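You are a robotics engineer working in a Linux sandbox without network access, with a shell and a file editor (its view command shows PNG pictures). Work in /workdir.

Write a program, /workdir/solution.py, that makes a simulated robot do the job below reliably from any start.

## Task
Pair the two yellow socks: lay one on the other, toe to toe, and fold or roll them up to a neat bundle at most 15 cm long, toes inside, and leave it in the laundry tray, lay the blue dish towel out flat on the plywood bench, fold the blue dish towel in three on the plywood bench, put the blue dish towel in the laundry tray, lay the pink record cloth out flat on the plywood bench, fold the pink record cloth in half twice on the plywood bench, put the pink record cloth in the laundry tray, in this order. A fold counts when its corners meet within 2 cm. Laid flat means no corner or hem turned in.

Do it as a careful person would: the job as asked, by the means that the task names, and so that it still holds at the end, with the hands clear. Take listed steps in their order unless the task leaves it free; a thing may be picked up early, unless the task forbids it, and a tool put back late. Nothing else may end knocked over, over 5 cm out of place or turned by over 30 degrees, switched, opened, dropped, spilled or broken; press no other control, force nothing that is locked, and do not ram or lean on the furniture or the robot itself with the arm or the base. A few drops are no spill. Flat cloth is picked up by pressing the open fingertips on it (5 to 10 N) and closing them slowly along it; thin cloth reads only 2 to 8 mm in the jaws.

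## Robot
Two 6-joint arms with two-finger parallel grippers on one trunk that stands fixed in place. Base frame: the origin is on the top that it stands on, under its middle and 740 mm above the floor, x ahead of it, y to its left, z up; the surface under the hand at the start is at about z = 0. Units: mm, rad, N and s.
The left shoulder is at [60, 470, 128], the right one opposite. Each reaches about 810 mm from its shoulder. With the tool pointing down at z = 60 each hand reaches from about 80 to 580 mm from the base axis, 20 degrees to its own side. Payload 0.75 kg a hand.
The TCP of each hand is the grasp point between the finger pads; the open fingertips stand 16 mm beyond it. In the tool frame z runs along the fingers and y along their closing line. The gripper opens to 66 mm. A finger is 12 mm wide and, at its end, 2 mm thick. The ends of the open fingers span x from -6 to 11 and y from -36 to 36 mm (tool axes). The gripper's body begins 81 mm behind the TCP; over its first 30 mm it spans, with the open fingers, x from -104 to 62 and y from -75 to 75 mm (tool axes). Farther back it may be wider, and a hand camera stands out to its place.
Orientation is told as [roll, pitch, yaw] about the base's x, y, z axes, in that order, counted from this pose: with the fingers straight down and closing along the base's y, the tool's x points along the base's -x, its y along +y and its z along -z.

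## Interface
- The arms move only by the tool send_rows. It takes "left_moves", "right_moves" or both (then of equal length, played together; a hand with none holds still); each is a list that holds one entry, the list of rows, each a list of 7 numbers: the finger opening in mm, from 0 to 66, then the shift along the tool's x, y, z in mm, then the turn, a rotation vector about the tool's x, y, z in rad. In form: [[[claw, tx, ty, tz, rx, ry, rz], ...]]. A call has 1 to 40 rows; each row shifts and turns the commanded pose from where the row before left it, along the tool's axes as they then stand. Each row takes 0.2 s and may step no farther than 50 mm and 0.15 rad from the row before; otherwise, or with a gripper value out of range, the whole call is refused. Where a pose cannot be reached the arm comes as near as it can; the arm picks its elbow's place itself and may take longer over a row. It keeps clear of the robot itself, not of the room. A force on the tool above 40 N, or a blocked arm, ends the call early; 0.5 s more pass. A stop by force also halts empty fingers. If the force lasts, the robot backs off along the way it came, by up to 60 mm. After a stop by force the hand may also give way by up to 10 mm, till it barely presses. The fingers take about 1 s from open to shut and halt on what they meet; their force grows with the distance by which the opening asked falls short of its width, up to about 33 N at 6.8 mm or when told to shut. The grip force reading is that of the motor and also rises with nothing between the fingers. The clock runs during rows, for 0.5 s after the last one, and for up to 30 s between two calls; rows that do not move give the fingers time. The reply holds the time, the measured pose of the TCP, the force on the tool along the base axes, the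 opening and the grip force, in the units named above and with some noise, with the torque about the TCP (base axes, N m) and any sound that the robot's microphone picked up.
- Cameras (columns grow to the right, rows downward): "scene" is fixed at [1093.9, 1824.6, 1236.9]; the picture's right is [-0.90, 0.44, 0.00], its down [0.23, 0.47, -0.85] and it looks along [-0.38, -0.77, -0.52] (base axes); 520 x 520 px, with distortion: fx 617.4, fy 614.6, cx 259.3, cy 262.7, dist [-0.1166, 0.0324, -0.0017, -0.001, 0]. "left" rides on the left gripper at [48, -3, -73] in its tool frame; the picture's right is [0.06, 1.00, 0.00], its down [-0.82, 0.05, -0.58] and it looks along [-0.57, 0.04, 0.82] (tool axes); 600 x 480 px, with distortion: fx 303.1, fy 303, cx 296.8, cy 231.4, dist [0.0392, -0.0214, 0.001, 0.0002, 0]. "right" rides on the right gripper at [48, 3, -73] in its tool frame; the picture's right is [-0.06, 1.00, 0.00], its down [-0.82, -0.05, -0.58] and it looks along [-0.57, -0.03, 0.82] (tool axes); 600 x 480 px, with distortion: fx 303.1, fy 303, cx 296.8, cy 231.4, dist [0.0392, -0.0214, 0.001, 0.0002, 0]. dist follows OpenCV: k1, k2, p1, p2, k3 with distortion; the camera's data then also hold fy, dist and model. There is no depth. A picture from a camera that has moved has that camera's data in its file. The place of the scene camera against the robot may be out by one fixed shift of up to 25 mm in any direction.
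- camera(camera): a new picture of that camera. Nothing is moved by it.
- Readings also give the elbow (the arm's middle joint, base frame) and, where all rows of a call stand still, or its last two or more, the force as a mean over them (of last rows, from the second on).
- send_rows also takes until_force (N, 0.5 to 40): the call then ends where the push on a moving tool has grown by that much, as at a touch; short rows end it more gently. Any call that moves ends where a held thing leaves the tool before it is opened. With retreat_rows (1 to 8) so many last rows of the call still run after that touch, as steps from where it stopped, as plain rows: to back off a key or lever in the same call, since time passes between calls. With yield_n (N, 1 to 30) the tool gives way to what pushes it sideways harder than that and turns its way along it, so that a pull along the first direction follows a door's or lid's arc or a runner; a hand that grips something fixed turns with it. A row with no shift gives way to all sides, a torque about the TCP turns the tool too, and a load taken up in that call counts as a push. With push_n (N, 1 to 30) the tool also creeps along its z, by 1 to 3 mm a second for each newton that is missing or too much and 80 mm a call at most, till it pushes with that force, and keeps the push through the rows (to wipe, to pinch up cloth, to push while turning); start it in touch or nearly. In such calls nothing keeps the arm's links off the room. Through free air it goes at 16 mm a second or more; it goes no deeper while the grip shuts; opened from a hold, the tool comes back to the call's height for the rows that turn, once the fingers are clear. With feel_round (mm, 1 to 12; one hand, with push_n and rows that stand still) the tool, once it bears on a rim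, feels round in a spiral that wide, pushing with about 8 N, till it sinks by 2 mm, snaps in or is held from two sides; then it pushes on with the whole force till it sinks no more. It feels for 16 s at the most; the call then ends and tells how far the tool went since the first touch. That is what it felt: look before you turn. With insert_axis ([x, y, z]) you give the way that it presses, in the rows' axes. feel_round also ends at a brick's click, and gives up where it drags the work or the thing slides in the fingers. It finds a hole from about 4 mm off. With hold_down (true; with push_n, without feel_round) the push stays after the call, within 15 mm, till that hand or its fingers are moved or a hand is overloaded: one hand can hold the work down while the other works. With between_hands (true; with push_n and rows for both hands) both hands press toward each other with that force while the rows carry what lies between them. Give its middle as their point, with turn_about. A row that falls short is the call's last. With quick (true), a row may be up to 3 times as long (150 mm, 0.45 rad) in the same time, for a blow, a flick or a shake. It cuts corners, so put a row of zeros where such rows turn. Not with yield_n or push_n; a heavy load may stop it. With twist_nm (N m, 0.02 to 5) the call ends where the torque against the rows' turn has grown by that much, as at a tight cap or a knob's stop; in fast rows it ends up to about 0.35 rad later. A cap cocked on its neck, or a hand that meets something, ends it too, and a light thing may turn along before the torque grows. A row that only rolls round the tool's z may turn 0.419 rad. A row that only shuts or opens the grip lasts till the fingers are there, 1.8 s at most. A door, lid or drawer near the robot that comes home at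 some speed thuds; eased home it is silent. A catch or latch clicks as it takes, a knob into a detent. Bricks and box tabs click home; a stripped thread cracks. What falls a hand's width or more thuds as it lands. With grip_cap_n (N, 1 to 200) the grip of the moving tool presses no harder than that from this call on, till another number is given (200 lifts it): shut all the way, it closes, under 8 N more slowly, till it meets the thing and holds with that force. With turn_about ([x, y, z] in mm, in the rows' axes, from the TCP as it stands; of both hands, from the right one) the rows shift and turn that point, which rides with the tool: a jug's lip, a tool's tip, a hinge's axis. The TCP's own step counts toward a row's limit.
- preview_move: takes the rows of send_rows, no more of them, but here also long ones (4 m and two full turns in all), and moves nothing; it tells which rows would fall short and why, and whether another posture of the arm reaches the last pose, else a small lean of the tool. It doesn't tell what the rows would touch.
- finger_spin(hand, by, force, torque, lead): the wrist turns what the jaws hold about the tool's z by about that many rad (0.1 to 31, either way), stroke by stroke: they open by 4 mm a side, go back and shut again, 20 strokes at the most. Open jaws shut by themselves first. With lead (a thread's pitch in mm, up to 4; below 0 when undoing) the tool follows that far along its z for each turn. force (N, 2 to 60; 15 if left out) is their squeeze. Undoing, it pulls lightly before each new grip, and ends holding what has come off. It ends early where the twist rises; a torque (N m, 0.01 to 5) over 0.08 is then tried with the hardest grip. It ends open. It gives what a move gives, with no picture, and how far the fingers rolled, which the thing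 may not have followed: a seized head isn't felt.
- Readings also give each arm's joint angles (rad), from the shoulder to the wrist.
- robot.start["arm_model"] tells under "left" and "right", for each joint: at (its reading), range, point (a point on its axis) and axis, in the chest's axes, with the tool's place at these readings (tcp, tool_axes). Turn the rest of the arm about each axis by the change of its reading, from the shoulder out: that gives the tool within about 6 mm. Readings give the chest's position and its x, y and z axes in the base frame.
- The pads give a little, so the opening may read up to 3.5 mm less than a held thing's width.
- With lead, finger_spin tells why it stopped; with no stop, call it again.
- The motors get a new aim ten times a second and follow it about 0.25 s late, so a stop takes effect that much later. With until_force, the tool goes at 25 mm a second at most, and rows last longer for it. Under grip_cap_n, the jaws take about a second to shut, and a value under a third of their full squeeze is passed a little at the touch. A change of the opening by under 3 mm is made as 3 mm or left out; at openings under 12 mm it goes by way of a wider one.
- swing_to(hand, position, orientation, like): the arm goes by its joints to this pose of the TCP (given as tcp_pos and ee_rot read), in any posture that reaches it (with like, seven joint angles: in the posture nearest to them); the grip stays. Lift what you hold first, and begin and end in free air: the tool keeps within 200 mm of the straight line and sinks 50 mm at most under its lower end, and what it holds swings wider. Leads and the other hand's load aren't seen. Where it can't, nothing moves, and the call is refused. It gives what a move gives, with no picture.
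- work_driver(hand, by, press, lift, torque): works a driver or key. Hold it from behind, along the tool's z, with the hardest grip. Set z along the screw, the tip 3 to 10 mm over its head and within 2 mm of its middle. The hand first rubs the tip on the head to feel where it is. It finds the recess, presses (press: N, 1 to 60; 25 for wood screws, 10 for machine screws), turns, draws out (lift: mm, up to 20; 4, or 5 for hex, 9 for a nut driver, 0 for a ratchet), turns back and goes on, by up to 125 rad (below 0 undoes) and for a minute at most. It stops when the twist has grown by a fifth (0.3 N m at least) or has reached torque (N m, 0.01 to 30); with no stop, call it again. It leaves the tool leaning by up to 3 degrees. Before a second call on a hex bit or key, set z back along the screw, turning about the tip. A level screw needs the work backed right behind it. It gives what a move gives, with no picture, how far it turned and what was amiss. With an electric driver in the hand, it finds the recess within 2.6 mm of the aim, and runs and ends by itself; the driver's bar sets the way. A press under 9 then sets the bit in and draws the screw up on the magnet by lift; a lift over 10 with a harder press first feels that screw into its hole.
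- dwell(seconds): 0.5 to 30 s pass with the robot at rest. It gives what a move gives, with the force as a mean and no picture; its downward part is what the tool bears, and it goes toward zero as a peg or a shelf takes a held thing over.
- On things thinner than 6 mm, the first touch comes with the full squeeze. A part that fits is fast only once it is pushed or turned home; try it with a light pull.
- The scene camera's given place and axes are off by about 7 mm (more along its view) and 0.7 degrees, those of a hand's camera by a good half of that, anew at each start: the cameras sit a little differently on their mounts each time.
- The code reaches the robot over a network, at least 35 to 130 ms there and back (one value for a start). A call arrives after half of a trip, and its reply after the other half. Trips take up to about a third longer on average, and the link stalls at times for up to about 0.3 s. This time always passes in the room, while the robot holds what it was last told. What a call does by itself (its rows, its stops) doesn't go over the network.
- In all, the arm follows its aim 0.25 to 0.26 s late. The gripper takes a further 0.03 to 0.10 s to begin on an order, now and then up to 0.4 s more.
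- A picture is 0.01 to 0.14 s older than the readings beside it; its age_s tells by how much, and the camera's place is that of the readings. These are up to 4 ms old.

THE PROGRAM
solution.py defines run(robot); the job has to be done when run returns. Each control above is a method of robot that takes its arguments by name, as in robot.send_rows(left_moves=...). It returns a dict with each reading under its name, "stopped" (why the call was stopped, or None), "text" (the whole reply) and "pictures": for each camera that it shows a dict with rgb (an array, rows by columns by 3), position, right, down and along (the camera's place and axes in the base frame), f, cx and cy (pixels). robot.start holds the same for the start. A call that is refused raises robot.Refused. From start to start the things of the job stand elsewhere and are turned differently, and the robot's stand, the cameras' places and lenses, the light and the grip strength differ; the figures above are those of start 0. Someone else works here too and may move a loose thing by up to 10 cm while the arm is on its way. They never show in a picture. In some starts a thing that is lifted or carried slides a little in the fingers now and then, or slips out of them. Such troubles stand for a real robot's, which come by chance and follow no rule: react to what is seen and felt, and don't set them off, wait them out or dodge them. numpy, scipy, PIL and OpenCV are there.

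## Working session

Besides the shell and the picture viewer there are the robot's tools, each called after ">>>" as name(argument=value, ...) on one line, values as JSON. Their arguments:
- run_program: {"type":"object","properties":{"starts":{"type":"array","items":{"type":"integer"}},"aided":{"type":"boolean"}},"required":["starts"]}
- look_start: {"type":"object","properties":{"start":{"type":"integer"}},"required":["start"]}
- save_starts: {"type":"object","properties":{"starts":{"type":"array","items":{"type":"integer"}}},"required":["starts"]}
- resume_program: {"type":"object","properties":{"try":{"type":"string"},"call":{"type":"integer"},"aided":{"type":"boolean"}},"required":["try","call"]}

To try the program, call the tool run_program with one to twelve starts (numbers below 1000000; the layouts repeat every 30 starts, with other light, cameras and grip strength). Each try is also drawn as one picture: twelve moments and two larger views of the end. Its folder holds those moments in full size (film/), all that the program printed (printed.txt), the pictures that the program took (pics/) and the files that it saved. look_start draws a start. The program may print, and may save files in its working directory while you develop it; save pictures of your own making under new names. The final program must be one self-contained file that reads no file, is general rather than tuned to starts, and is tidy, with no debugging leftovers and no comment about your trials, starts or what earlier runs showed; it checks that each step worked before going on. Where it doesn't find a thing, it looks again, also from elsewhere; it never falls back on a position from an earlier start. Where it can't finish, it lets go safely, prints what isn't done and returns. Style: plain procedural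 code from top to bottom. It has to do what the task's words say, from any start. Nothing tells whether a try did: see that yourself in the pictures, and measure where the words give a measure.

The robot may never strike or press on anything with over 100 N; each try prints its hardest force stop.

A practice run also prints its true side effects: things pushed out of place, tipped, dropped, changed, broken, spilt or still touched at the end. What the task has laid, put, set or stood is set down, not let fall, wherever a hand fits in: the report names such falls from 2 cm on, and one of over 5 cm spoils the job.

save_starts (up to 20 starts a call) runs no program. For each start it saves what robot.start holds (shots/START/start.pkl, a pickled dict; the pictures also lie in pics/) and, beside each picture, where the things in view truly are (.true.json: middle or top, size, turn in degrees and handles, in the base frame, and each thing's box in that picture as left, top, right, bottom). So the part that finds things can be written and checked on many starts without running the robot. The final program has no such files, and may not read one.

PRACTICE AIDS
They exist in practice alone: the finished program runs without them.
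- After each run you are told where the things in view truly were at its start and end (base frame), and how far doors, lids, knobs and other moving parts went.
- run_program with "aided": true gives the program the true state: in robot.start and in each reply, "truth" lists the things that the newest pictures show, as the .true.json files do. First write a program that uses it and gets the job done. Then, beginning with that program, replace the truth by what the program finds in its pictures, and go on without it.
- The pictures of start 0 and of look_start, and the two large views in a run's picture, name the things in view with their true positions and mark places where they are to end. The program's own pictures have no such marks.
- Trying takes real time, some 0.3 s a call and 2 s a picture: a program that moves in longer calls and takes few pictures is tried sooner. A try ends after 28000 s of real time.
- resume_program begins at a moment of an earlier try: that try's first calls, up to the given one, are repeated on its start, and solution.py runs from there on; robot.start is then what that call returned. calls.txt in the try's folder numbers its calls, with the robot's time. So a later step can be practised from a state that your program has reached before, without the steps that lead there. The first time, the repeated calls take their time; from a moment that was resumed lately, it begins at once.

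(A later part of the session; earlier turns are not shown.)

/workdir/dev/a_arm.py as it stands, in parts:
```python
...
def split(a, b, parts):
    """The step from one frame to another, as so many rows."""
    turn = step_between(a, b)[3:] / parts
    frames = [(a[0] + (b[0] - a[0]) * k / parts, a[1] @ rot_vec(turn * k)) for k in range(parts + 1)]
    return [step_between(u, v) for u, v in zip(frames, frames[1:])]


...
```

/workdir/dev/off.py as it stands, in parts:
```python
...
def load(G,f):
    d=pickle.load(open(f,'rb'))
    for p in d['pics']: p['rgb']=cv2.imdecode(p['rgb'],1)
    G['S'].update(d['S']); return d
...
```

```bash
cd /workdir/dev; cat build.py z_dev.py x_common.py x6.py x8.py
```

```text
import sys,pickle,numpy as np,glob,os,json,base64,re,cv2
parts=[a for a in sys.argv[1:] if '=' not in a]
if len(parts)==1: parts='a_arm b_cam d_see c_hand e_cloth f_sock z_dev x_common'.split()+parts
opt=dict(a.split('=',1) for a in sys.argv[1:] if '=' in a)
src=''.join(open(f'/workdir/dev/{p}.py').read() for p in parts)
src+='\nREF='+open('/workdir/dev/ref.json').read()+'\n'
if 'state' in opt:
    st={}
    for key in opt['state'].split(','):
        run,v=key.split(':'); f=sorted(glob.glob(f'/workdir/runs/{run}/v*.pkl'))[int(v)-1 if int(v)>0 else int(v)]
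        d=pickle.load(open(f,'rb')); n=d['n']+d.get('n0',0)
        t=[float(l.split()[1]) for l in open(f'/workdir/runs/{run}/calls.txt') if l.split()[0]==str(n)]
        st[key]=(base64.b64encode(pickle.dumps((d['S'],d['truth'],n,[]))),np.r_[d['S']['sent']['left'][0],d['S']['sent']['right'][0]].round().tolist(),t[0]); print(key,'resume at call',n,t)
    src+='STATE='+repr(st)+'\n'
if 'tune' in opt: src+='TUNE.update('+opt['tune']+')\n'
open('/workdir/solution.py','w').write(src)

import time, pickle
np.set_printoptions(precision=2, suppress=True, linewidth=200)
D = dict(n=0, t=time.time(), f=open('log.txt', 'w'), pics=[], truth={})
def log(*a):
    print(*a, file=D['f'], flush=True)
KNOWN=('time_s','left_','right_','chest','left joints','right joints')
def trace_move(hands, sent, n):
    r = S['last']; D['n'] += 1
    log(f"[{D['n']}] rows={n} t={r['time_s']} real={time.time()-D['t']:.0f} {r['stopped'] or ''}", *[l for l in r['text'].split('\n') if not l.startswith(KNOWN)],
        *[f"| {h[0]} {where(h)[:3].round(0)} {where(h)[3:]} lag{(read_pose(h)[0]-sent[h][0]).round(0)} Fz={r[h+'_contact_force'][2]} op={r[h+'_opening']}/{r[h+'_gripper_force']}" for h in hands])
    keep_truth(r)
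    if r['time_s'] > D.get('cap', 1e9): raise SystemError('time cap')
def keep_truth(r):
    for t in r.get('truth') or []:
        D['truth'].setdefault(t['name'], [])
    seen = {}
    for t in r.get('truth') or []: seen.setdefault(t['name'], []).append(t)
    D['truth'].update(seen)
def trace_snap(hand, r):
    D['n'] += 1; keep_truth(r); log(f"[{D['n']}] cam {hand}")
def truth(name, k=0):
    return [v for n, v in D['truth'].items() if name in n][0][k]
def tlog(name):
    for n, v in D['truth'].items():
        if name in n:
            for t in v: log('    TRUE', n, 'c', t['centre'], 'own', t['own_corners'], 'open', t['lies_open'], 'top', t['top_z'])
def keep(tag, pics):
    D['pics'].append(1)
    with open(f"v{len(D['pics']):03d}_{tag}.pkl", 'wb') as f:
        pickle.dump(dict(pics=[dict({k: v for k, v in p.items() if isinstance(k, str)}, rgb=cv2.imencode('.png', p['rgb'])[1]) for p in pics], truth=dict(D['truth']), n=D['n'], n0=D.get('n0', 0),
                     S={k: v for k, v in S.items() if k not in ('robot', 'last', 'free')}), f)

import traceback
TUNE = dict(side=0)
RNG = np.random.default_rng(int(time.time() * 1000) % 100000)
def probe(tag, grips, top):
    if top or not grips or not D['truth']: return
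    snap(list(grips)[0]); allc = np.array([c for n, v in D['truth'].items() if 'cloth' in n or 'towel' in n for t in v for c in t['own_corners']])
    out = []
    for h, (at, inward) in grips.items():
        d = allc[:, :2] - at; near = np.argsort(np.linalg.norm(d + 50 * inward, axis=1))[:2]
        out.append(h[0] + ' ' + ' '.join(f"({-d[k] @ inward:.0f},{d[k] @ across(inward):.0f},{allc[k, 2]:.0f})" for k in near if norm(d[k] + 50 * inward) < 70))
    log('RES probe', tag, *out)
def run(robot):
    try: main(robot)
    except Exception: log(traceback.format_exc()); log('RES crashed', traceback.format_exc().split('\n')[-2]); print('crashed, see log')
    log('RES end wall', time.strftime('%H:%M:%S'))
def setup(robot):
    begin(robot); keep_truth(robot.start)
    pics = survey(); calibrate(pics); learn_bench(pics); keep('survey', pics); find_tray(pics)
    return int(np.argmin([norm(vec(*c) - xy(truth('laundry')['centre'])) for c in REF])), pics
def corners(name): return np.array(truth(name)['own_corners'])
def xy(t): return vec(*t[:2])
def state(h): return f"{S['last'][h+'_opening']}/{S['last'][h+'_gripper_force']}"
def note(tag, name):
    log('RES', tag, 'view', len(D['pics']), 't', S['last']['time_s'], *[f"{np.array(t['own_corners']).astype(int).tolist()} open {t['lies_open']} top {t['top_z']} size {t.get('size')}" for n, v in D['truth'].items() if name in n for t in v])
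def judge(tag, shape):
    box = box_of(shape, vec(1, 0)); c = box.reshape(4, 2)
    off = [(xy(p) - min(c, key=lambda q: norm(q - xy(p)))).round(0).astype(int).tolist() for p in corners(shape['colour'])]
    note(f"{tag} sides {np.array(sides_of(box)).round(0).tolist()} off {off}", shape['colour'])
def dump(h, p, goal, z=50):
    T = stance(h, p, bearing(h, p)); travel({h: raised(T, 110)}); sweep_up({h: T}, {h: vec(0, 0)}, 60, 40, 7)
    carry({h: pose(p, 260, S['aim'][h][3]), 'speed': 400}, {h: pose(goal, 300, 0), 'speed': 400}, {h: pose(goal, z, 0), 'speed': 300}); let_go([h], 60)
def clear_socks():
    for t in list(D['truth']['yellow sock']):
        p = (xy(t['neck']) + xy(t['own_corners'][1])) / 2 if t['lies_open'] > 0.9 else xy(t['centre']); dump('left', p, in_tray(85, 90))
def restore(robot):
    import base64
    key = min(STATE, key=lambda k: norm(STATE[k][1] - vec(*robot.start['left_tcp_pos'], *robot.start['right_tcp_pos'])) + abs(STATE[k][2] - robot.start['time_s']))
    old, D['truth'], D['n0'], pics = pickle.loads(base64.b64decode(STATE[key][0])); log('RES restored', key, 'wall', time.strftime('%H:%M:%S'))
    for p in pics: p['rgb'] = cv2.imdecode(p['rgb'], 1)
    S.clear(); S.update(old); S.update(robot=robot, last=robot.start)
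    f = np.full((480, 600), 255, np.uint8)
    for o in FINGER_OUTLINES: cv2.fillPoly(f, [np.array(o)], 0)
    S['free'] = dict(left=f, right=f); return key, pics
def peek(tag, hands=HANDS):
    for h in hands:
        D['k'] = D.get('k', 0) + 1
        im = np.ascontiguousarray(snap(h)['rgb'][60:330, 130:460, ::-1])
        cv2.putText(im, f"{tag} {h[0]} {state(h)} z{where(h)[2]:.0f}", (3, 14), 0, 0.5, (0, 0, 255), 1); cv2.imwrite(f"p{D['k']:03d}.png", im)
def main(robot):
    s, pics = setup(robot); D['cap'] = 540
    TUNE.update(side=s in (12, 3)); log('RES', s, TUNE)
    order = 'sbp' if s in (9, 12, 3, 0) else 'bp' if s in (10, 18, 4, 8) else 'pb'
    if order[0] != 'p': park(RECORD_CLOTH, pics)
    if order[0] != 's': clear_socks()
    for k in order:
        if k == 's': pair_socks(overview(60))
        else: fold_away(TOWEL if k == 'b' else RECORD_CLOTH, look_at(xy(truth('blue' if k == 'b' else 'pink')['centre'])))
        log('RES done', k, S['last']['time_s'])
def main(robot):
    key, pics = restore(robot); TUNE.update(lax=1); log('RES', TUNE)
    cloth = RECORD_CLOTH
    shape = find('pink', overview(60))[0]
    for way, share, hands, size in cloth['folds'][TUNE.get('first', 0):TUNE.get('last', 9)]:
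        shape = fold(shape, way, share, hands); has_size(shape, size)
    if TUNE.get('last', 9) > 2:
        has_size(put_in_tray(shape, *cloth['place']), size)
```

```bash
cd /workdir/runs; ls | tr '\n' ' ' | cut -c1-3000; echo; grep -H "wall" 01[5-9]*/log.txt 02[0-2]*/log.txt | cut -c1-120 | head -40; cat ../dev/seq.py; python3 ../dev/seq.py 023 | cut -c1-900
```

```text
003_start0 004_start0 005_start0 006_start1 006_start10 006_start3 006_start5 006_start7 006_start9 007_start1 007_start10 007_start3 007_start5 007_start7 007_start9 008_start1 008_start10 008_start3 008_start5 008_start7 008_start9 009_start0 009_start1 009_start10 009_start11 009_start12 009_start13 009_start14 009_start2 009_start3 009_start4 009_start5 009_start9 010_start0 010_start1 010_start10 010_start11 010_start2 010_start3 010_start4 010_start5 010_start6 010_start7 010_start8 010_start9 011_start0 012_start1 013_start0 013_start1 013_start10 013_start11 013_start2 013_start3 013_start4 013_start5 013_start6 013_start7 013_start8 013_start9 014_start0 015_start0 016_start2 017_start0 017_start1 017_start11 017_start13 017_start2 017_start20 017_start3 017_start4 017_start5 017_start6 017_start7 017_start8 018_start7 019_start1 020_start7 021_start7 022_start10 022_start13 022_start15 022_start16 022_start18 022_start19 022_start2 022_start21 022_start22 022_start25 022_start26 022_start9 023_start30 023_start33 023_start34 023_start38 023_start39 023_start40 023_start42 023_start46 023_start48 023_start52 023_start55 023_start57 

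018_start7/log.txt:RES restored 017_start7:17 wall 12:31:28
018_start7/log.txt:RES end wall 12:35:59
019_start1/log.txt:RES restored 017_start1:26 wall 12:53:52
019_start1/log.txt:RES end wall 13:00:15
020_start7/log.txt:RES restored 017_start7:17 wall 13:03:37
020_start7/log.txt:RES end wall 13:09:16
021_start7/log.txt:RES restored 017_start7:17 wall 13:12:40
021_start7/log.txt:RES end wall 13:19:18
022_start10/log.txt:RES end wall 14:07:55
022_start13/log.txt:RES end wall 14:12:51
022_start15/log.txt:RES end wall 14:06:16
022_start16/log.txt:RES end wall 14:19:06
022_start18/log.txt:RES end wall 14:08:09
022_start19/log.txt:RES end wall 14:15:31
022_start2/log.txt:RES end wall 14:11:10
022_start21/log.txt:RES end wall 14:08:42
022_start22/log.txt:RES end wall 14:08:40
022_start25/log.txt:RES end wall 14:19:34
022_start26/log.txt:RES end wall 14:08:10
022_start9/log.txt:RES end wall 14:13:18
import re,glob,sys,numpy as np
for d in sorted(glob.glob('/workdir/runs/%s_start*'%sys.argv[1]),key=lambda d:int(d.split('start')[1])):
    out=[]
    for l in open(d+'/log.txt'):
        w=l.split()
        if l.startswith('RES flatten'): out.append('%s(v%s)'%(w[4],w[6]))
        elif l.startswith('RES flat?'): out.append('{'+l[10:].split(']]')[0].replace('.0','').replace('[','').replace(']','').replace(' ','')+' '+l.split(']]')[1].split()[0]+'}')
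        elif l.startswith('RES stretch'): out.append('s%s>%s'%(w[2],w[3]))
        elif l.startswith('RES lay'): out.append('<%s %s>'%(w[2],w[3]))
        elif l.startswith('RES trail'): out.append('<trail>')
        elif l.startswith('RES fold'): out.append('FOLD')
        elif l.startswith('RES size'): out.append('size'+l[9:].split(' sides')[0].replace(' ','_'))
        elif l.startswith('RES socks'): out.append('socks(v%s)'%re.search(r'view (\d+)',l).group(1))
        elif l.startswith('RES pinch') and '-> 0.0' in l: out.append('MISS')
        elif l.startswith('RES') and w[1] in 'lost doubted high travel unreachable paired foot bundle in done'.split(): out.append(w[1].upper()+(' '+w[3] if w[1]=='done' else ''))
        elif 'stopped in' in l and 'force on the tool' in l: out.append('FORCE')
    print(d.split('_')[-1],' '.join(out),'\n')
start30 socks(v9) socks(v14) <trail> socks(v19) PAIRED socks(v26) <trail> socks(v30) PAIRED FOOT BUNDLE DOUBTED IN socks(v53) <trail> socks(v58) <trail> socks(v62) <trail> socks(v67) <trail> socks(v71) <trail> socks(v76) socks(v81) <trail> socks(v86) <trail> 

start33 socks(v13) socks(v17) <trail> socks(v22) <trail> socks(v27) <trail> socks(v32) PAIRED socks(v38) <trail> socks(v42) <trail> socks(v46) <trail> socks(v50) socks(v55) <trail> socks(v60) PAIRED FOOT BUNDLE IN socks(v78) <trail> socks(v83) <trail> socks(v87) <trail> socks(v92) 

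start34 0.21(v13) <trail> 0.48(v16) FORCE s160>232 <away 212> 0.72(v20) <away 366> 1.00(v24) {272,269,409,402 16.1} <away 241> 1.00(v28) {403,408,276,268 9.3} FOLD size[270.___281.96]_fill_0.98 FOLD size[137.08_281.09]_fill_0.99 size[147.94_295.18]_fill_0.79 0.31(v42) <trail> 0.33(v45) <trail> 0.43(v48) FORCE s329>377 <away 357> 0.63(v51) <away 365> 1.01(v55) {269,272,410,418 13.7} <away 242> 1.00(v60) {406,406,275,270 11.5} 1.00(v63) {404,409,273,272 8.5} MISS FOLD size[274.01_279.54]_fill_0.98 FOLD 

start38 0.24(v13) <trail> 0.55(v16) s446>480 <away 460> 0.60(v19) <away 238> 0.54(v24) FORCE s308>314 <away 308> 0.72(v28) <away 248> 0.56(v32) FORCE s180>235 <away 215> 0.91(v37) {416,382,239,273 30.1} 0.92(v41) {420,378,244,274 38.8} MISS FORCE s209>229 <away 209> 0.99(v46) {388,408,280,269 15.8} 0.98(v50) {386,404,280,268 14.1} <away 247> 1.00(v55) {404,415,275,266 10.1} FOLD size[272.04_279.76]_fill_0.93 FOLD size[138.11_281.45]_fill_0.99 size[190.85_323.88]_fill_0.73 0.40(v71) <trail> 0.47(v75) s430>464 <away 444> 

start39 socks(v10) socks(v15) <trail> socks(v20) PAIRED FOOT DOUBTED BUNDLE BUNDLE IN DONE 177.6 0.22(v42) <trail> 0.54(v45) s425>459 <away 439> 0.64(v48) FORCE s153>242 <away 222> 0.95(v53) {399,369,281,267 26.0} 0.96(v57) {406,370,278,270 31.7} <away 244> 1.00(v62) {401,411,278,271 20.0} 1.01(v66) {405,412,278,272 18.0} <toward 243> 1.02(v70) {408,413,274,277 16.5} 1.02(v74) {412,411,274,276 13.1} FOLD size[274.23_278.7_]_fill_0.98 FOLD size[137.97_279.41]_fill_0.98 size[139.27_282.12]_fill_0.98 DONE 505.5 0.21(v91) <trail> 0.34(v94) <trail> 

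start40 0.23(v8) <trail> 0.42(v11) s406>442 <away 422> 0.53(v14) <away 241> 0.58(v19) FORCE s328>354 <away 334> 0.97(v23) {277,266,402,391 13.3} 0.97(v26) {274,268,402,390 14.7} MISS MISS MISS 0.98(v29) {274,273,404,391 20.7} <away 242> 0.93(v34) {344,408,275,277 59.5} <away 244> 0.89(v39) {372,352,276,268 41.9} 0.91(v41) {415,328,277,284 82.4} <away 243> 1.00(v46) {413,404,275,270 10.8} FOLD size[273.93_278.4_]_fill_0.99 FOLD size[134.07_281.67]_fill_0.98 size[175.38_342.39]_fill_0.73 0.39(v61) <trail> 

start42 socks(v13) socks(v17) <trail> socks(v22) PAIRED FOOT BUNDLE IN socks(v44) <trail> DOUBTED socks(v49) <trail> socks(v55) <trail> socks(v59) <trail> socks(v63) socks(v68) <trail> socks(v73) <trail> socks(v78) <trail> socks(v82) <trail> socks(v87) <trail> socks(v92) PAIRED FOOT 

start46 0.32(v3) <trail> 0.36(v6) <trail> 0.43(v10) FORCE s153>226 <away 206> 0.85(v14) FORCE s197>263 <toward 243> 0.40(v17) <toward 220> FORCE 0.58(v20) FORCE s180>226 <toward 206> 1.00(v23) {262,255,260,257 19.8} 0.98(v25) {262,256,258,249 16.1} MISS <toward 223> 0.99(v28) {257,265,249,262 16.5} 0.99(v30) {258,260,248,264 13.0} FOLD size[133.47_261.12]_fill_0.99 FOLD size[132.34_136.25]_fill_0.96 size[138.95_143.96]_fill_0.94 DONE 376.1 0.22(v47) <trail> 0.35(v51) <trail> 0.41(v55) <away 393> 0.63(v59) TRAVEL 0.62(v63) DOUBTED 0.63(v67) 0.62(v71) <trail> 

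start48 0.22(v12) <trail> 0.39(v16) FORCE s321>354 <toward 334> 0.95(v20) {252,274,371,419 43.8} <away 246> 0.97(v25) {411,414,263,260 13.8} 0.97(v29) {410,414,263,260 10.8} FOLD size[275.44_276.58]_fill_0.96 FOLD size[137.27_273.68]_fill_0.98 size[138.52_286.83]_fill_0.98 DONE 278.6 0.19(v50) <trail> 0.55(v54) FORCE s161>208 <toward 188> 0.97(v57) {264,253,249,254 18.2} 0.98(v59) {264,257,251,254 11.6} FOLD size[141.55_261.71]_fill_0.95 FOLD size[140.6__148.92]_fill_0.93 size[150.2__151.09]_fill_0.97 DONE 444.8 

start52 0.25(v3) <trail> MISS 0.43(v6) s308>342 <away 322> 0.47(v9) <away 226> 0.81(v13) FORCE s189>209 <away 189> 0.96(v17) {253,263,232,262 25.8} 0.95(v20) {247,266,226,263 33.0} FORCE s196>222 <away 202> 0.65(v24) s137>320 <away 300> 0.33(v28) <trail> 0.44(v31) FORCE s189>235 <away 215> 0.92(v35) {230,256,253,251 22.7} 0.92(v38) {227,256,256,254 25.3} <toward 223> 1.03(v41) {254,267,258,265 9.4} FOLD size[133.05_271.94]_fill_0.96 FOLD size[140.56_140.59]_fill_0.97 size[140.12_143.3_]_fill_0.93 DONE 476.9 0.35(v60) <trail> 0.53(v64) FORCE s209>252 <away 232> 

start55 0.28(v3) <trail> 0.44(v6) s199>317 <away 297> LOST 0.18(v9) <trail> 0.42(v12) FORCE s195>253 <toward 233> 0.71(v15) FORCE s199>210 <toward 199> 0.92(v18) {224,277,235,299 60.0} <away 216> 0.98(v22) {246,266,266,258 39.4} 0.98(v25) {247,267,265,259 39.2} <away 227> 1.02(v29) {249,272,265,254 18.4} 1.02(v32) {250,265,266,260 11.1} FOLD size[145.24_274.65]_fill_0.95 FOLD size[136.92_151.73]_fill_0.97 size[131.91_155.1_]_fill_0.97 DONE 369.9 0.21(v50) <trail> 0.40(v54) FORCE s321>373 <toward 353> 0.76(v58) <away 371> 0.79(v61) <away 365> 1.02(v65) {270,270,424,408 11.9} <away 241> 

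start57 0.37(v4) <trail> 0.46(v7) FORCE s163>176 <away 163> 0.74(v11) FORCE s159>174 <away 159> 0.79(v14) FORCE s165>180 <away 165> 0.77(v18) FORCE s165>179 <away 165> 0.91(v21) {237,256,288,215 69.7} FORCE s188>201 <toward 188> 0.88(v24) {257,269,190,275 81.3} <away 233> 1.02(v28) {255,263,264,261 12.9} 1.02(v31) {255,264,263,262 11.0} FOLD size[131.54_274.03]_fill_0.99 FOLD size[136.52_136.88]_fill_0.98 size[132.99_142.07]_fill_0.94 DONE 374.2 0.20(v49) <trail> 0.41(v52) FORCE s138>200 <toward 180> 0.89(v55) {415,334,253,296 76.9} <toward 242> 1.03(v59) {410,413,281,274 18.8} 1.03(v62) {412,413,283,270 23.5} <away 250> 1.02(v66) {405,408,278,277 20.2} 
```

```bash
cd /workdir/runs; for r in 018_start7 019_start1 020_start7 021_start7; do head -3 $r/calls.txt | cut -c1-150; tail -1 $r/calls.txt | cut -c1-100; grep RES $r/log.txt | head -3 | cut -c1-250; done; python3 - <<'E'
import pickle,glob
for run,v in (('017_start7',17),('017_start1',26)):
    f=sorted(glob.glob(f'/workdir/runs/{run}/v*.pkl'))[v-1]; d=pickle.load(open(f,'rb')); print(f,d['n'],list(d['S'].keys()), d['S']['tray'])
    print([l for l in open(f'/workdir/runs/{run}/calls.txt') if l.split()[0]==str(d['n'])])
E
grep -H "RES flatten" 022_*/log.txt 023_*/log.txt | awk '$5>0.94' | awk '{print $1,$5,$7,$9, $NF}' | awk '!s[$1]++' | cut -c1-120
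```

```text
1 1.2 s send_rows
2 1.2 s camera
3 1.3 s camera
166 222.9 s camera
RES restored 017_start7:17 wall 12:31:28
RES {'peek': 'pink', 'look': 0, 'lax': 1, 'carry': 'end', 'corner': 0, 'short': 40, 'over': 10, 'tilt': 0.6, 'ramp': 0.35, 'pin': 20, 'open2': 56, 'tilt2': 0.1, 'last': 2}
RES fold [[447.0, 194.0], [476.0, -67.0], [194.0, 159.0], [218.0, -103.0]]
1 1.2 s send_rows
2 1.3 s camera
3 1.3 s camera
248 345.7 s camera
RES restored 017_start1:26 wall 12:53:52
RES {'peek': 'pink', 'look': 0, 'lax': 1, 'carry': 'end', 'corner': 0, 'short': 40, 'over': 10, 'tilt': 0.6, 'ramp': 0.35, 'pin': 20, 'open2': 56, 'tilt2': 0.1, 'last': 2}
RES fold [[445.0, 193.0], [462.0, -66.0], [185.0, 168.0], [203.0, -93.0]]
1 1.2 s send_rows
2 1.2 s camera
3 1.3 s camera
169 238.3 s send_rows
RES restored 017_start7:17 wall 13:03:37
RES {'peek': 0, 'look': 0, 'lax': 1, 'carry': 'end', 'corner': 52, 'short': 40, 'over': 10, 'tilt': 0.6, 'ramp': 0, 'pin': 15, 'open2': 52, 'tilt2': 0, 'more': 0, 'rows': 8, 'nostroke': 1}
RES fold [[446.0, 194.0], [476.0, -67.0], [194.0, 160.0], [218.0, -103.0]]
1 1.2 s send_rows
2 1.2 s camera
3 1.3 s camera
174 249.1 s camera
RES restored 017_start7:17 wall 13:12:40
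RES {'peek': 0, 'look': 1, 'lax': 1, 'carry': 'end', 'corner': 52, 'short': 40, 'over': 10, 'tilt': 0.6, 'ramp': 0.35, 'tilt2': 0.035, 'near': 0, 'deep': 48}
RES fold [[447.0, 194.0], [476.0, -67.0], [194.0, 160.0], [218.0, -103.0]]
/workdir/runs/017_start7/v017_find.pkl 103 ['aim', 'sent', 'grip', 'doubted', 'floor', 'error', 'shoulder', 'wood', 'bench', 'tray'] {'centre': array([496., 442.]), 'out': array([0.9961947 , 0.08715574]), 'side': array([-0.08715574,  0.9961947 ])}
['103 166.8 s camera\n']
/workdir/runs/017_start1/v026_find.pkl 150 ['aim', 'sent', 'grip', 'doubted', 'floor', 'error', 'shoulder', 'wood', 'bench', 'tray'] {'centre': array([492., 442.]), 'out': array([1., 0.]), 'side': array([-0.,  1.])}
['150 256.8 s camera\n']
022_start13/log.txt:RES 0.96 61 387.5 27.0
022_start15/log.txt:RES 0.95 26 198.7 16.0
022_start16/log.txt:RES 1.01 38 324.0 11.0
022_start18/log.txt:RES 0.98 27 208.7 13.0
022_start19/log.txt:RES 0.96 28 247.8 16.0
022_start2/log.txt:RES 1.02 57 277.1 10.0
022_start21/log.txt:RES 0.99 38 261.5 23.0
022_start22/log.txt:RES 1.04 25 192.6 10.0
022_start25/log.txt:RES 1.01 57 461.9 14.0
022_start26/log.txt:RES 1.03 65 318.9 13.0
022_start9/log.txt:RES 0.96 55 312.8 22.0
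023_start34/log.txt:RES 1.00 24 166.3 None
023_start38/log.txt:RES 0.99 46 337.9 None
023_start39/log.txt:RES 0.95 53 276.2 None
023_start40/log.txt:RES 0.97 23 192.8 None
023_start46/log.txt:RES 1.00 23 222.3 None
023_start48/log.txt:RES 0.95 20 138.5 None
023_start52/log.txt:RES 0.96 17 177.5 None
023_start55/log.txt:RES 0.98 22 213.8 None
023_start57/log.txt:RES 1.02 28 272.8 None
```

```bash
cd /workdir/dev; mkdir -p old4; cp a_arm.py b_cam.py d_see.py c_hand.py e_cloth.py f_sock.py g_run.py old4/; cat x7.py dry.py t14.py mos.py
```

```text
def main(robot):
    s, pics = setup(robot); global has_size; has_size = lambda *a: True; log('RES', s)
    import sys
    if 'blue' in sys.argv:
        sh = find('blue', overview())[0]
        lay(TOWEL, sh, *best_hold(TOWEL, sh, []))
        lay(TOWEL, sh, dict(left=(vec(525, 130), vec(-1, 0)), right=(vec(525, -115), vec(-1, 0))), 0.0)
        lay(TOWEL, sh, dict(left=(vec(200, 100), vec(1, 0)), right=(vec(200, -80), vec(1, 0))), 0.0)
        for w in (1, -1): fold(sh, vec(w, 0), 0.66)
        put_in_tray(find('pink', pics)[0], vec(0, 1), 85, 88, 45)
    if 'pink' in sys.argv:
        sh = find('pink', overview())[0]; lay(RECORD_CLOTH, sh, *best_hold(RECORD_CLOTH, sh, []))
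        sh, held = flatten(RECORD_CLOTH, sh)
        for w in (1, -1): fold(sh, vec(w, 0), 1.0)
        put_in_tray(sh, vec(1, 0), 85, 88, 45)
    if 'half' in sys.argv:
        sh = find('pink', overview())[0]; fold(sh, vec(0, -1), 1.0); put_in_tray(sh, vec(0, -1), 85, -52)
    if 'sock' in sys.argv: clear_socks()
"""dry run against a kinematic stand-in with a still, painted bench, to catch crashes"""
import sys,pickle,json,os,numpy as np,runpy,cv2
from scipy.spatial.transform import Rotation as Rot
s=sys.argv[1]; st=pickle.load(open(f'/workdir/shots/{s}/start.pkl','rb'))
st['truth']=json.load(open(f'/workdir/shots/{s}/pics/000_scene.true.json'))['things']
os.makedirs('/tmp/dry',exist_ok=True); os.chdir('/tmp/dry')
g=runpy.run_path('/workdir/solution.py'); G=g['run'].__globals__
R0=np.diag([-1.,1,-1])
bench=np.zeros((900,1400,3),np.uint8); bench[:]=(190,160,115)
def paint(pts,c): cv2.fillPoly(bench,[np.int32([(y+700,x) for x,y in pts])],c)
paint([(280,280),(630,280),(630,600),(280,600)],(225,225,225))
for a in sys.argv[2:]:
    if a=='blue': paint([(160,-130),(560,-130),(560,145),(160,145)],(60,100,160)); paint([(250,-200),(330,-200),(330,-380),(250,-380)],(175,95,115))
    if a=='pink': paint([(190,-65),(440,-65),(440,185),(190,185)],(175,95,115))
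    if a=='half': paint([(190,-65),(320,-65),(320,195),(190,195)],(175,95,115))
    if a=='heap': paint([(520,-180),(620,-240),(600,-400),(550,-447),(500,-330)],(60,100,160)); paint([(250,-200),(330,-170),(350,-380),(250,-380)],(175,95,115))
    if a=='sock':
        paint([(250,-200),(330,-200),(330,-380),(250,-380)],(175,95,115))
        cv2.polylines(bench,[np.int32([(y+700,x) for x,y in [(420,-165),(330,-51),(400,120)]])],False,(200,160,50),75)
        cv2.polylines(bench,[np.int32([(y+700,x) for x,y in [(170,-30),(180,230)]])],False,(200,160,50),65)
def frames(r,h): return np.array(r[h+'_tcp_pos'],float),Rot.from_euler('xyz',r[h+'_ee_rot']).as_matrix()@R0
class Robot:
    Refused=RuntimeError
    def __init__(s): s.start=st; s.r=dict(st,text='')
    def send_rows(s,**k):
        r=dict(s.r)
        for h in ('left','right'):
            for row in k.get(h+'_moves',[[]])[0]:
                m=3 if k.get('quick') else 1
                assert np.linalg.norm(row[1:4])<=50*m and np.linalg.norm(row[4:])<=0.15*m and 0<=row[0]<=66,row
                p,R=frames(r,h); p=p+R@row[1:4]; R=R@Rot.from_rotvec(row[4:]).as_matrix()
                r[h+'_tcp_pos']=p; r[h+'_ee_rot']=Rot.from_matrix(R@R0).as_euler('xyz'); q=G['inverse'](h,p,R); q[[0,3,5]]*=-G['SIDE'][h]
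                r[h+'_joint angles']=np.insert(q,2,0); r[h+'_opening']=max(row[0],2); r[h+'_contact_force']=[0,0,10]; r[h+'_gripper_force']=20*(row[0]==0)
        r['time_s']=round(r['time_s']+0.55+0.2*len(k.get('left_moves',k.get('right_moves'))[0]),1); s.r=r; return r
    def camera(s,camera):
        if camera=='scene': return st
        c=dict(st['pictures'][camera]); p0,R_0=frames(st,camera); p,R=frames(s.r,camera); M=R@R_0.T
        c['position']=p+M@(np.array(c['position'])-p0)
        for k in ('right','down','along'): c[k]=M@c[k]
        u,v=np.meshgrid(np.arange(600.),np.arange(480.)); d=((u-c['cx'])/c['f'])[...,None]*c['right']+((v-c['cy'])/c['f'])[...,None]*c['down']+c['along']
        P=c['position']+d*(c['position'][2]/np.maximum(-d[...,2:],1e-3)); c['dist']=[0]*5
        c['rgb']=cv2.remap(bench,np.float32(P[...,1]+700),np.float32(P[...,0]),1)
        return dict(pictures={camera:c},truth=st['truth'])
def cal(p):
    f=np.full((480,600),255,np.uint8)
    for o in G['FINGER_OUTLINES']: cv2.fillPoly(f,[np.array(o)],0)
    G['S']['free']=dict(left=f,right=f)
G['calibrate']=cal; G['keep']=lambda*a:0
def lw(p): G['S']['wood']={h:np.log(np.array([192,117])/162) for h in ('left','right')}
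G['learn_bench']=lambda p:(lw(p),G['S'].update(bench=np.ones((410,650),bool)))
g['run'](Robot())
"""hold selection against the truth: t14.py colour lo hi [page]"""
import sys; sys.path.insert(0,'/workdir/dev')
from off import *
G=parts('a_arm','b_cam','d_see','c_hand','e_cloth'); G['log']=lambda*a:L.append(a); G['TUNE']={}; O=pickle.load(open('/tmp/shapes.pkl','rb')); ims=[]; seen=[]; L=[]; kinds=[]
lo,hi=float(sys.argv[2]),float(sys.argv[3]); page=int(sys.argv[4]) if len(sys.argv)>4 else 0
for n,o in enumerate(O):
    if o['colour']!=sys.argv[1] or not lo<o['open']<hi or any(np.abs(o['corners']-c).max()<15 for c in seen): continue
    seen.append(o['corners']); s=o['shape']; m=o['img'].copy(); G['S'].update(pickle.load(open(o['file'],'rb'))['S'])
    G['S'].setdefault('tray',dict(centre=np.array([450,430.]),out=np.array([1.,0]),side=np.array([0,1.])))
    for i,c in enumerate(o['corners']): cv2.circle(m,tuple(px(G,c).tolist()),2,(255,0,0),-1); cv2.putText(m,str(i),tuple((px(G,c)+[3,-3]).tolist()),0,0.4,(255,255,0),1)
    for c in G['corners_of'](s): cv2.circle(m,tuple(px(G,c['at']).tolist()),5,(0,0,0),1)
    h=G['best_hold'](G['TOWEL'] if o['colour']=='blue' else G['RECORD_CLOTH'],s,[]); kind='-'
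    if h:
        d=[np.linalg.norm(o['corners'][:,:2]-(at-25*w),axis=1) for at,w in h[0].values()]; k=sorted(int(x.argmin()) for x in d)
        kind='x' if max(x.min() for x in d)>60 else 'S' if k in ([0,1],[2,3]) else 'L' if k in ([1,2],[0,3]) else 'D'
    kinds.append(kind)
    for at,w in (h[0].values() if h else []): cv2.line(m,tuple(px(G,at).tolist()),tuple(px(G,at-52*w).tolist()),(0,0,0),2)
    x,y=px(G,s['centre']); m=np.ascontiguousarray(np.pad(m,((150,150),(150,150),(0,0)))[y+150-110:y+150+110,x+150-130:x+150+130]); cv2.putText(m,f"{n} {kind} {L[-1][1]}",(5,20),0,0.6,(0,255,0),2); ims.append(m)
print(len(ims),''.join(kinds),{k:kinds.count(k) for k in set(kinds)}); tile(ims[35*page:35*page+35],7)
"""mos.py RUN_DIR name lo hi [scale] [step]: top-view mosaics of the saved looks with the true corners"""
import sys,glob; sys.path.insert(0,'/workdir/dev')
from off import *
G=parts('a_arm','b_cam','d_see'); free(G)
def one(f,name,k,box):
    d=load(G,f); m=mosaic(G,d['pics']); m=np.clip(255*(m/255.)**0.75,0,255).astype(np.uint8)
    m=cv2.resize(m,None,fx=k,fy=k,interpolation=cv2.INTER_CUBIC)
    for n,v in d['truth'].items():
        if name in n:
            for t in v:
                for i,c in enumerate(t.get('own_corners',[])):
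                    cv2.circle(m,tuple(px(G,c,k).tolist()),3,(255,0,0),1); cv2.putText(m,str(i),tuple((px(G,c,k)+[4,-3]).tolist()),0,0.4,(255,0,0),1)
    a,b=px(G,box[:2],k),px(G,box[2:],k); m=np.ascontiguousarray(m[a[1]:b[1],a[0]:b[0]])
    cv2.putText(m,f.split('/')[-2][4:]+' '+f.split('/')[-1][:4],(3,14),0,0.5,(0,255,0),1); return m
if __name__=='__main__':
    name=sys.argv[1]; k=float(sys.argv[2]); box=[60,-330,700,330]; ims=[]
    for a in sys.argv[3:]:
        if a.startswith('box='): box=[float(v) for v in a[4:].split(',')]; continue
        run,sel=a.split(':'); fs=sorted(glob.glob(f'/workdir/runs/{run}/v*.pkl'))
        idx=[]
        for s in sel.split(','):
            if '-' in s[1:]: lo,hi=s.split('-'); idx+=list(range(int(lo),min(int(hi),len(fs))+1))
            else: idx.append(int(s) if int(s)>0 else len(fs)+1+int(s))
        ims+=[one(fs[i-1],name,k,box) for i in idx]
    tile(ims,min(len(ims),max(1,1900//ims[0].shape[1])))
```

```bash
cd /workdir/runs; grep -E "RES (size|fold)" 023_start46/log.txt 023_start57/log.txt 023_start39/log.txt | cut -c1-330; cd ../dev; python3 mos.py pink 2.2 box=130,-160,520,260 023_start46:30,34,38 023_start57:31,36,40; ls pics/v.png ../pics/v.png 2>/dev/null
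```

```text
023_start46/log.txt:RES fold [1. 0.] [[178.0, -64.0], [169.0, 184.0], [436.0, -72.0], [429.0, 192.0]] here {'left': array([2., 2.]), 'right': array([ 0., -4.])} there {'left': array([2., 0.]), 'right': array([-2., -2.])} view 32 t 300.3 [[435, -69, 1], [212, -64, 24], [201, 189, 37], [426, 195, 2]] open 0.87 top 39.0 size None
023_start46/log.txt:RES size [133.47 261.12] fill 0.99 sides [[129.0, 132.0], [258.0, 259.0]] off [[2, -2], [-18, 16], [-1, 0], [-4, 6]] view 34 t 322.2 [[436, -71, 1], [416, -53, 21], [420, 190, 1], [417, 196, 1]] open 0.52 top 21.0 size None
023_start46/log.txt:RES fold [ 0. -1.] [[289.0, 184.0], [421.0, 190.0], [305.0, -73.0], [434.0, -69.0]] here {'left': array([2., 2.])} there {'left': array([ 4., -8.])} view 36 t 332.6 [[436, -70, 1], [417, -52, 22], [405, 174, 44], [399, 182, 10]] open 0.45 top 48.0 size None
023_start46/log.txt:RES size [132.34 136.25] fill 0.96 sides [[135.0, 133.0], [128.0, 129.0]] off [[-2, 0], [-9, 13], [-8, 8], [5, 25]] view 38 t 351.4 [[440, -68, 1], [433, -55, 9], [434, -60, 21], [447, -43, 8]] open 0.27 top 25.0 size None
023_start46/log.txt:RES size [138.95 143.96] fill 0.94 sides [[138.0, 132.0], [129.0, 146.0]] off [[-8, 12], [-12, 35], [-9, 32], [4, 43]] view 44 t 376.1 [[608, 265, 5], [604, 288, 20], [607, 285, 22], [620, 296, 17]] open 0.28 top 35.0 size None
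023_start57/log.txt:RES fold [-1.  0.] [[444.0, 202.0], [478.0, -58.0], [185.0, 150.0], [228.0, -109.0]] here {'left': array([-2.,  0.]), 'right': array([0., 0.])} there {'left': array([-2.,  0.]), 'right': array([0., 0.])} view 33 t 295.6 [[233, -107, 7], [440, -42, 37], [406, 192, 22], [189, 150, 1]] open 0.91 top 37.0 size No
023_start57/log.txt:RES size [131.54 274.03] fill 0.99 sides [[128.0, 130.0], [267.0, 274.0]] off [[0, 4], [5, 8], [0, -6], [-2, 0]] view 36 t 318.1 [[225, -108, 6], [230, -104, 5], [192, 148, 11], [190, 154, 1]] open 0.52 top 15.0 size None
023_start57/log.txt:RES fold [ 0. -1.] [[192.0, 154.0], [320.0, 176.0], [225.0, -112.0], [352.0, -96.0]] here {'left': array([0., 2.])} there {'left': array([4., 4.])} view 38 t 328.7 [[223, -102, 6], [229, -98, 5], [203, 125, 48], [209, 145, 17]] open 0.46 top 49.0 size None
023_start57/log.txt:RES size [136.52 136.88] fill 0.98 sides [[133.0, 132.0], [135.0, 136.0]] off [[-1, 2], [5, 4], [11, 5], [7, 14]] view 41 t 349.0 [[219, -94, 4], [225, -92, 4], [231, -91, 5], [227, -82, 20]] open 0.27 top 31.0 size None
023_start57/log.txt:RES size [132.99 142.07] fill 0.94 sides [[143.0, 136.0], [134.0, 119.0]] off [[-1, 3], [11, 5], [11, 16], [10, 30]] view 47 t 374.2 [[463, 315, 7], [475, 317, 9], [475, 328, 8], [474, 342, 22]] open 0.25 top 37.0 size None
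023_start39/log.txt:RES fold [1. 0.] [[187.0, -137.0], [172.0, 136.0], [598.0, -105.0], [582.0, 170.0]] here {'left': array([0., 2.]), 'right': array([-2.,  4.])} there {'left': array([0., 0.]), 'right': array([-2.,  0.])} view 76 t 422.9 [[221, -134, 32], [207, 121, 22], [570, 173, 1], [581, -90, 1]] open 0.91 top 41.0 size Non
023_start39/log.txt:RES size [274.23 278.7 ] fill 0.98 sides [[265.0, 273.0], [273.0, 275.0]] off [[130, 21], [133, -4], [-6, 6], [-3, 17]] view 79 t 447.8 [[439, -106, 3], [425, 142, 14], [559, 173, 1], [571, -91, 1]] open 0.67 top 22.0 size None
023_start39/log.txt:RES fold [-1.  0.] [[565.0, 167.0], [574.0, -108.0], [292.0, 146.0], [309.0, -127.0]] here {'left': array([4., 2.]), 'right': array([4., 0.])} there {'left': array([0., 2.]), 'right': array([-2.,  0.])} view 81 t 458.1 [[445, -106, 3], [430, 143, 15], [533, 164, 27], [544, -73, 31]] open 0.62 top 45.0 size No
023_start39/log.txt:RES size [137.97 279.41] fill 0.98 sides [[133.0, 135.0], [272.0, 279.0]] off [[-4, 13], [-19, -18], [-1, 1], [2, 14]] view 83 t 478.4 [[445, -105, 5], [406, 142, 21], [290, 147, 13], [318, -112, 12]] open 0.34 top 23.0 size None
023_start39/log.txt:RES size [139.27 282.12] fill 0.98 sides [[141.0, 132.0], [281.0, 274.0]] off [[-11, 10], [-18, -22], [-3, 0], [2, 20]] view 89 t 505.5 [[489, 339, 10], [390, 566, 27], [278, 550, 16], [369, 303, 17]] open 0.34 top 29.0 size None
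../pics/v.png
```

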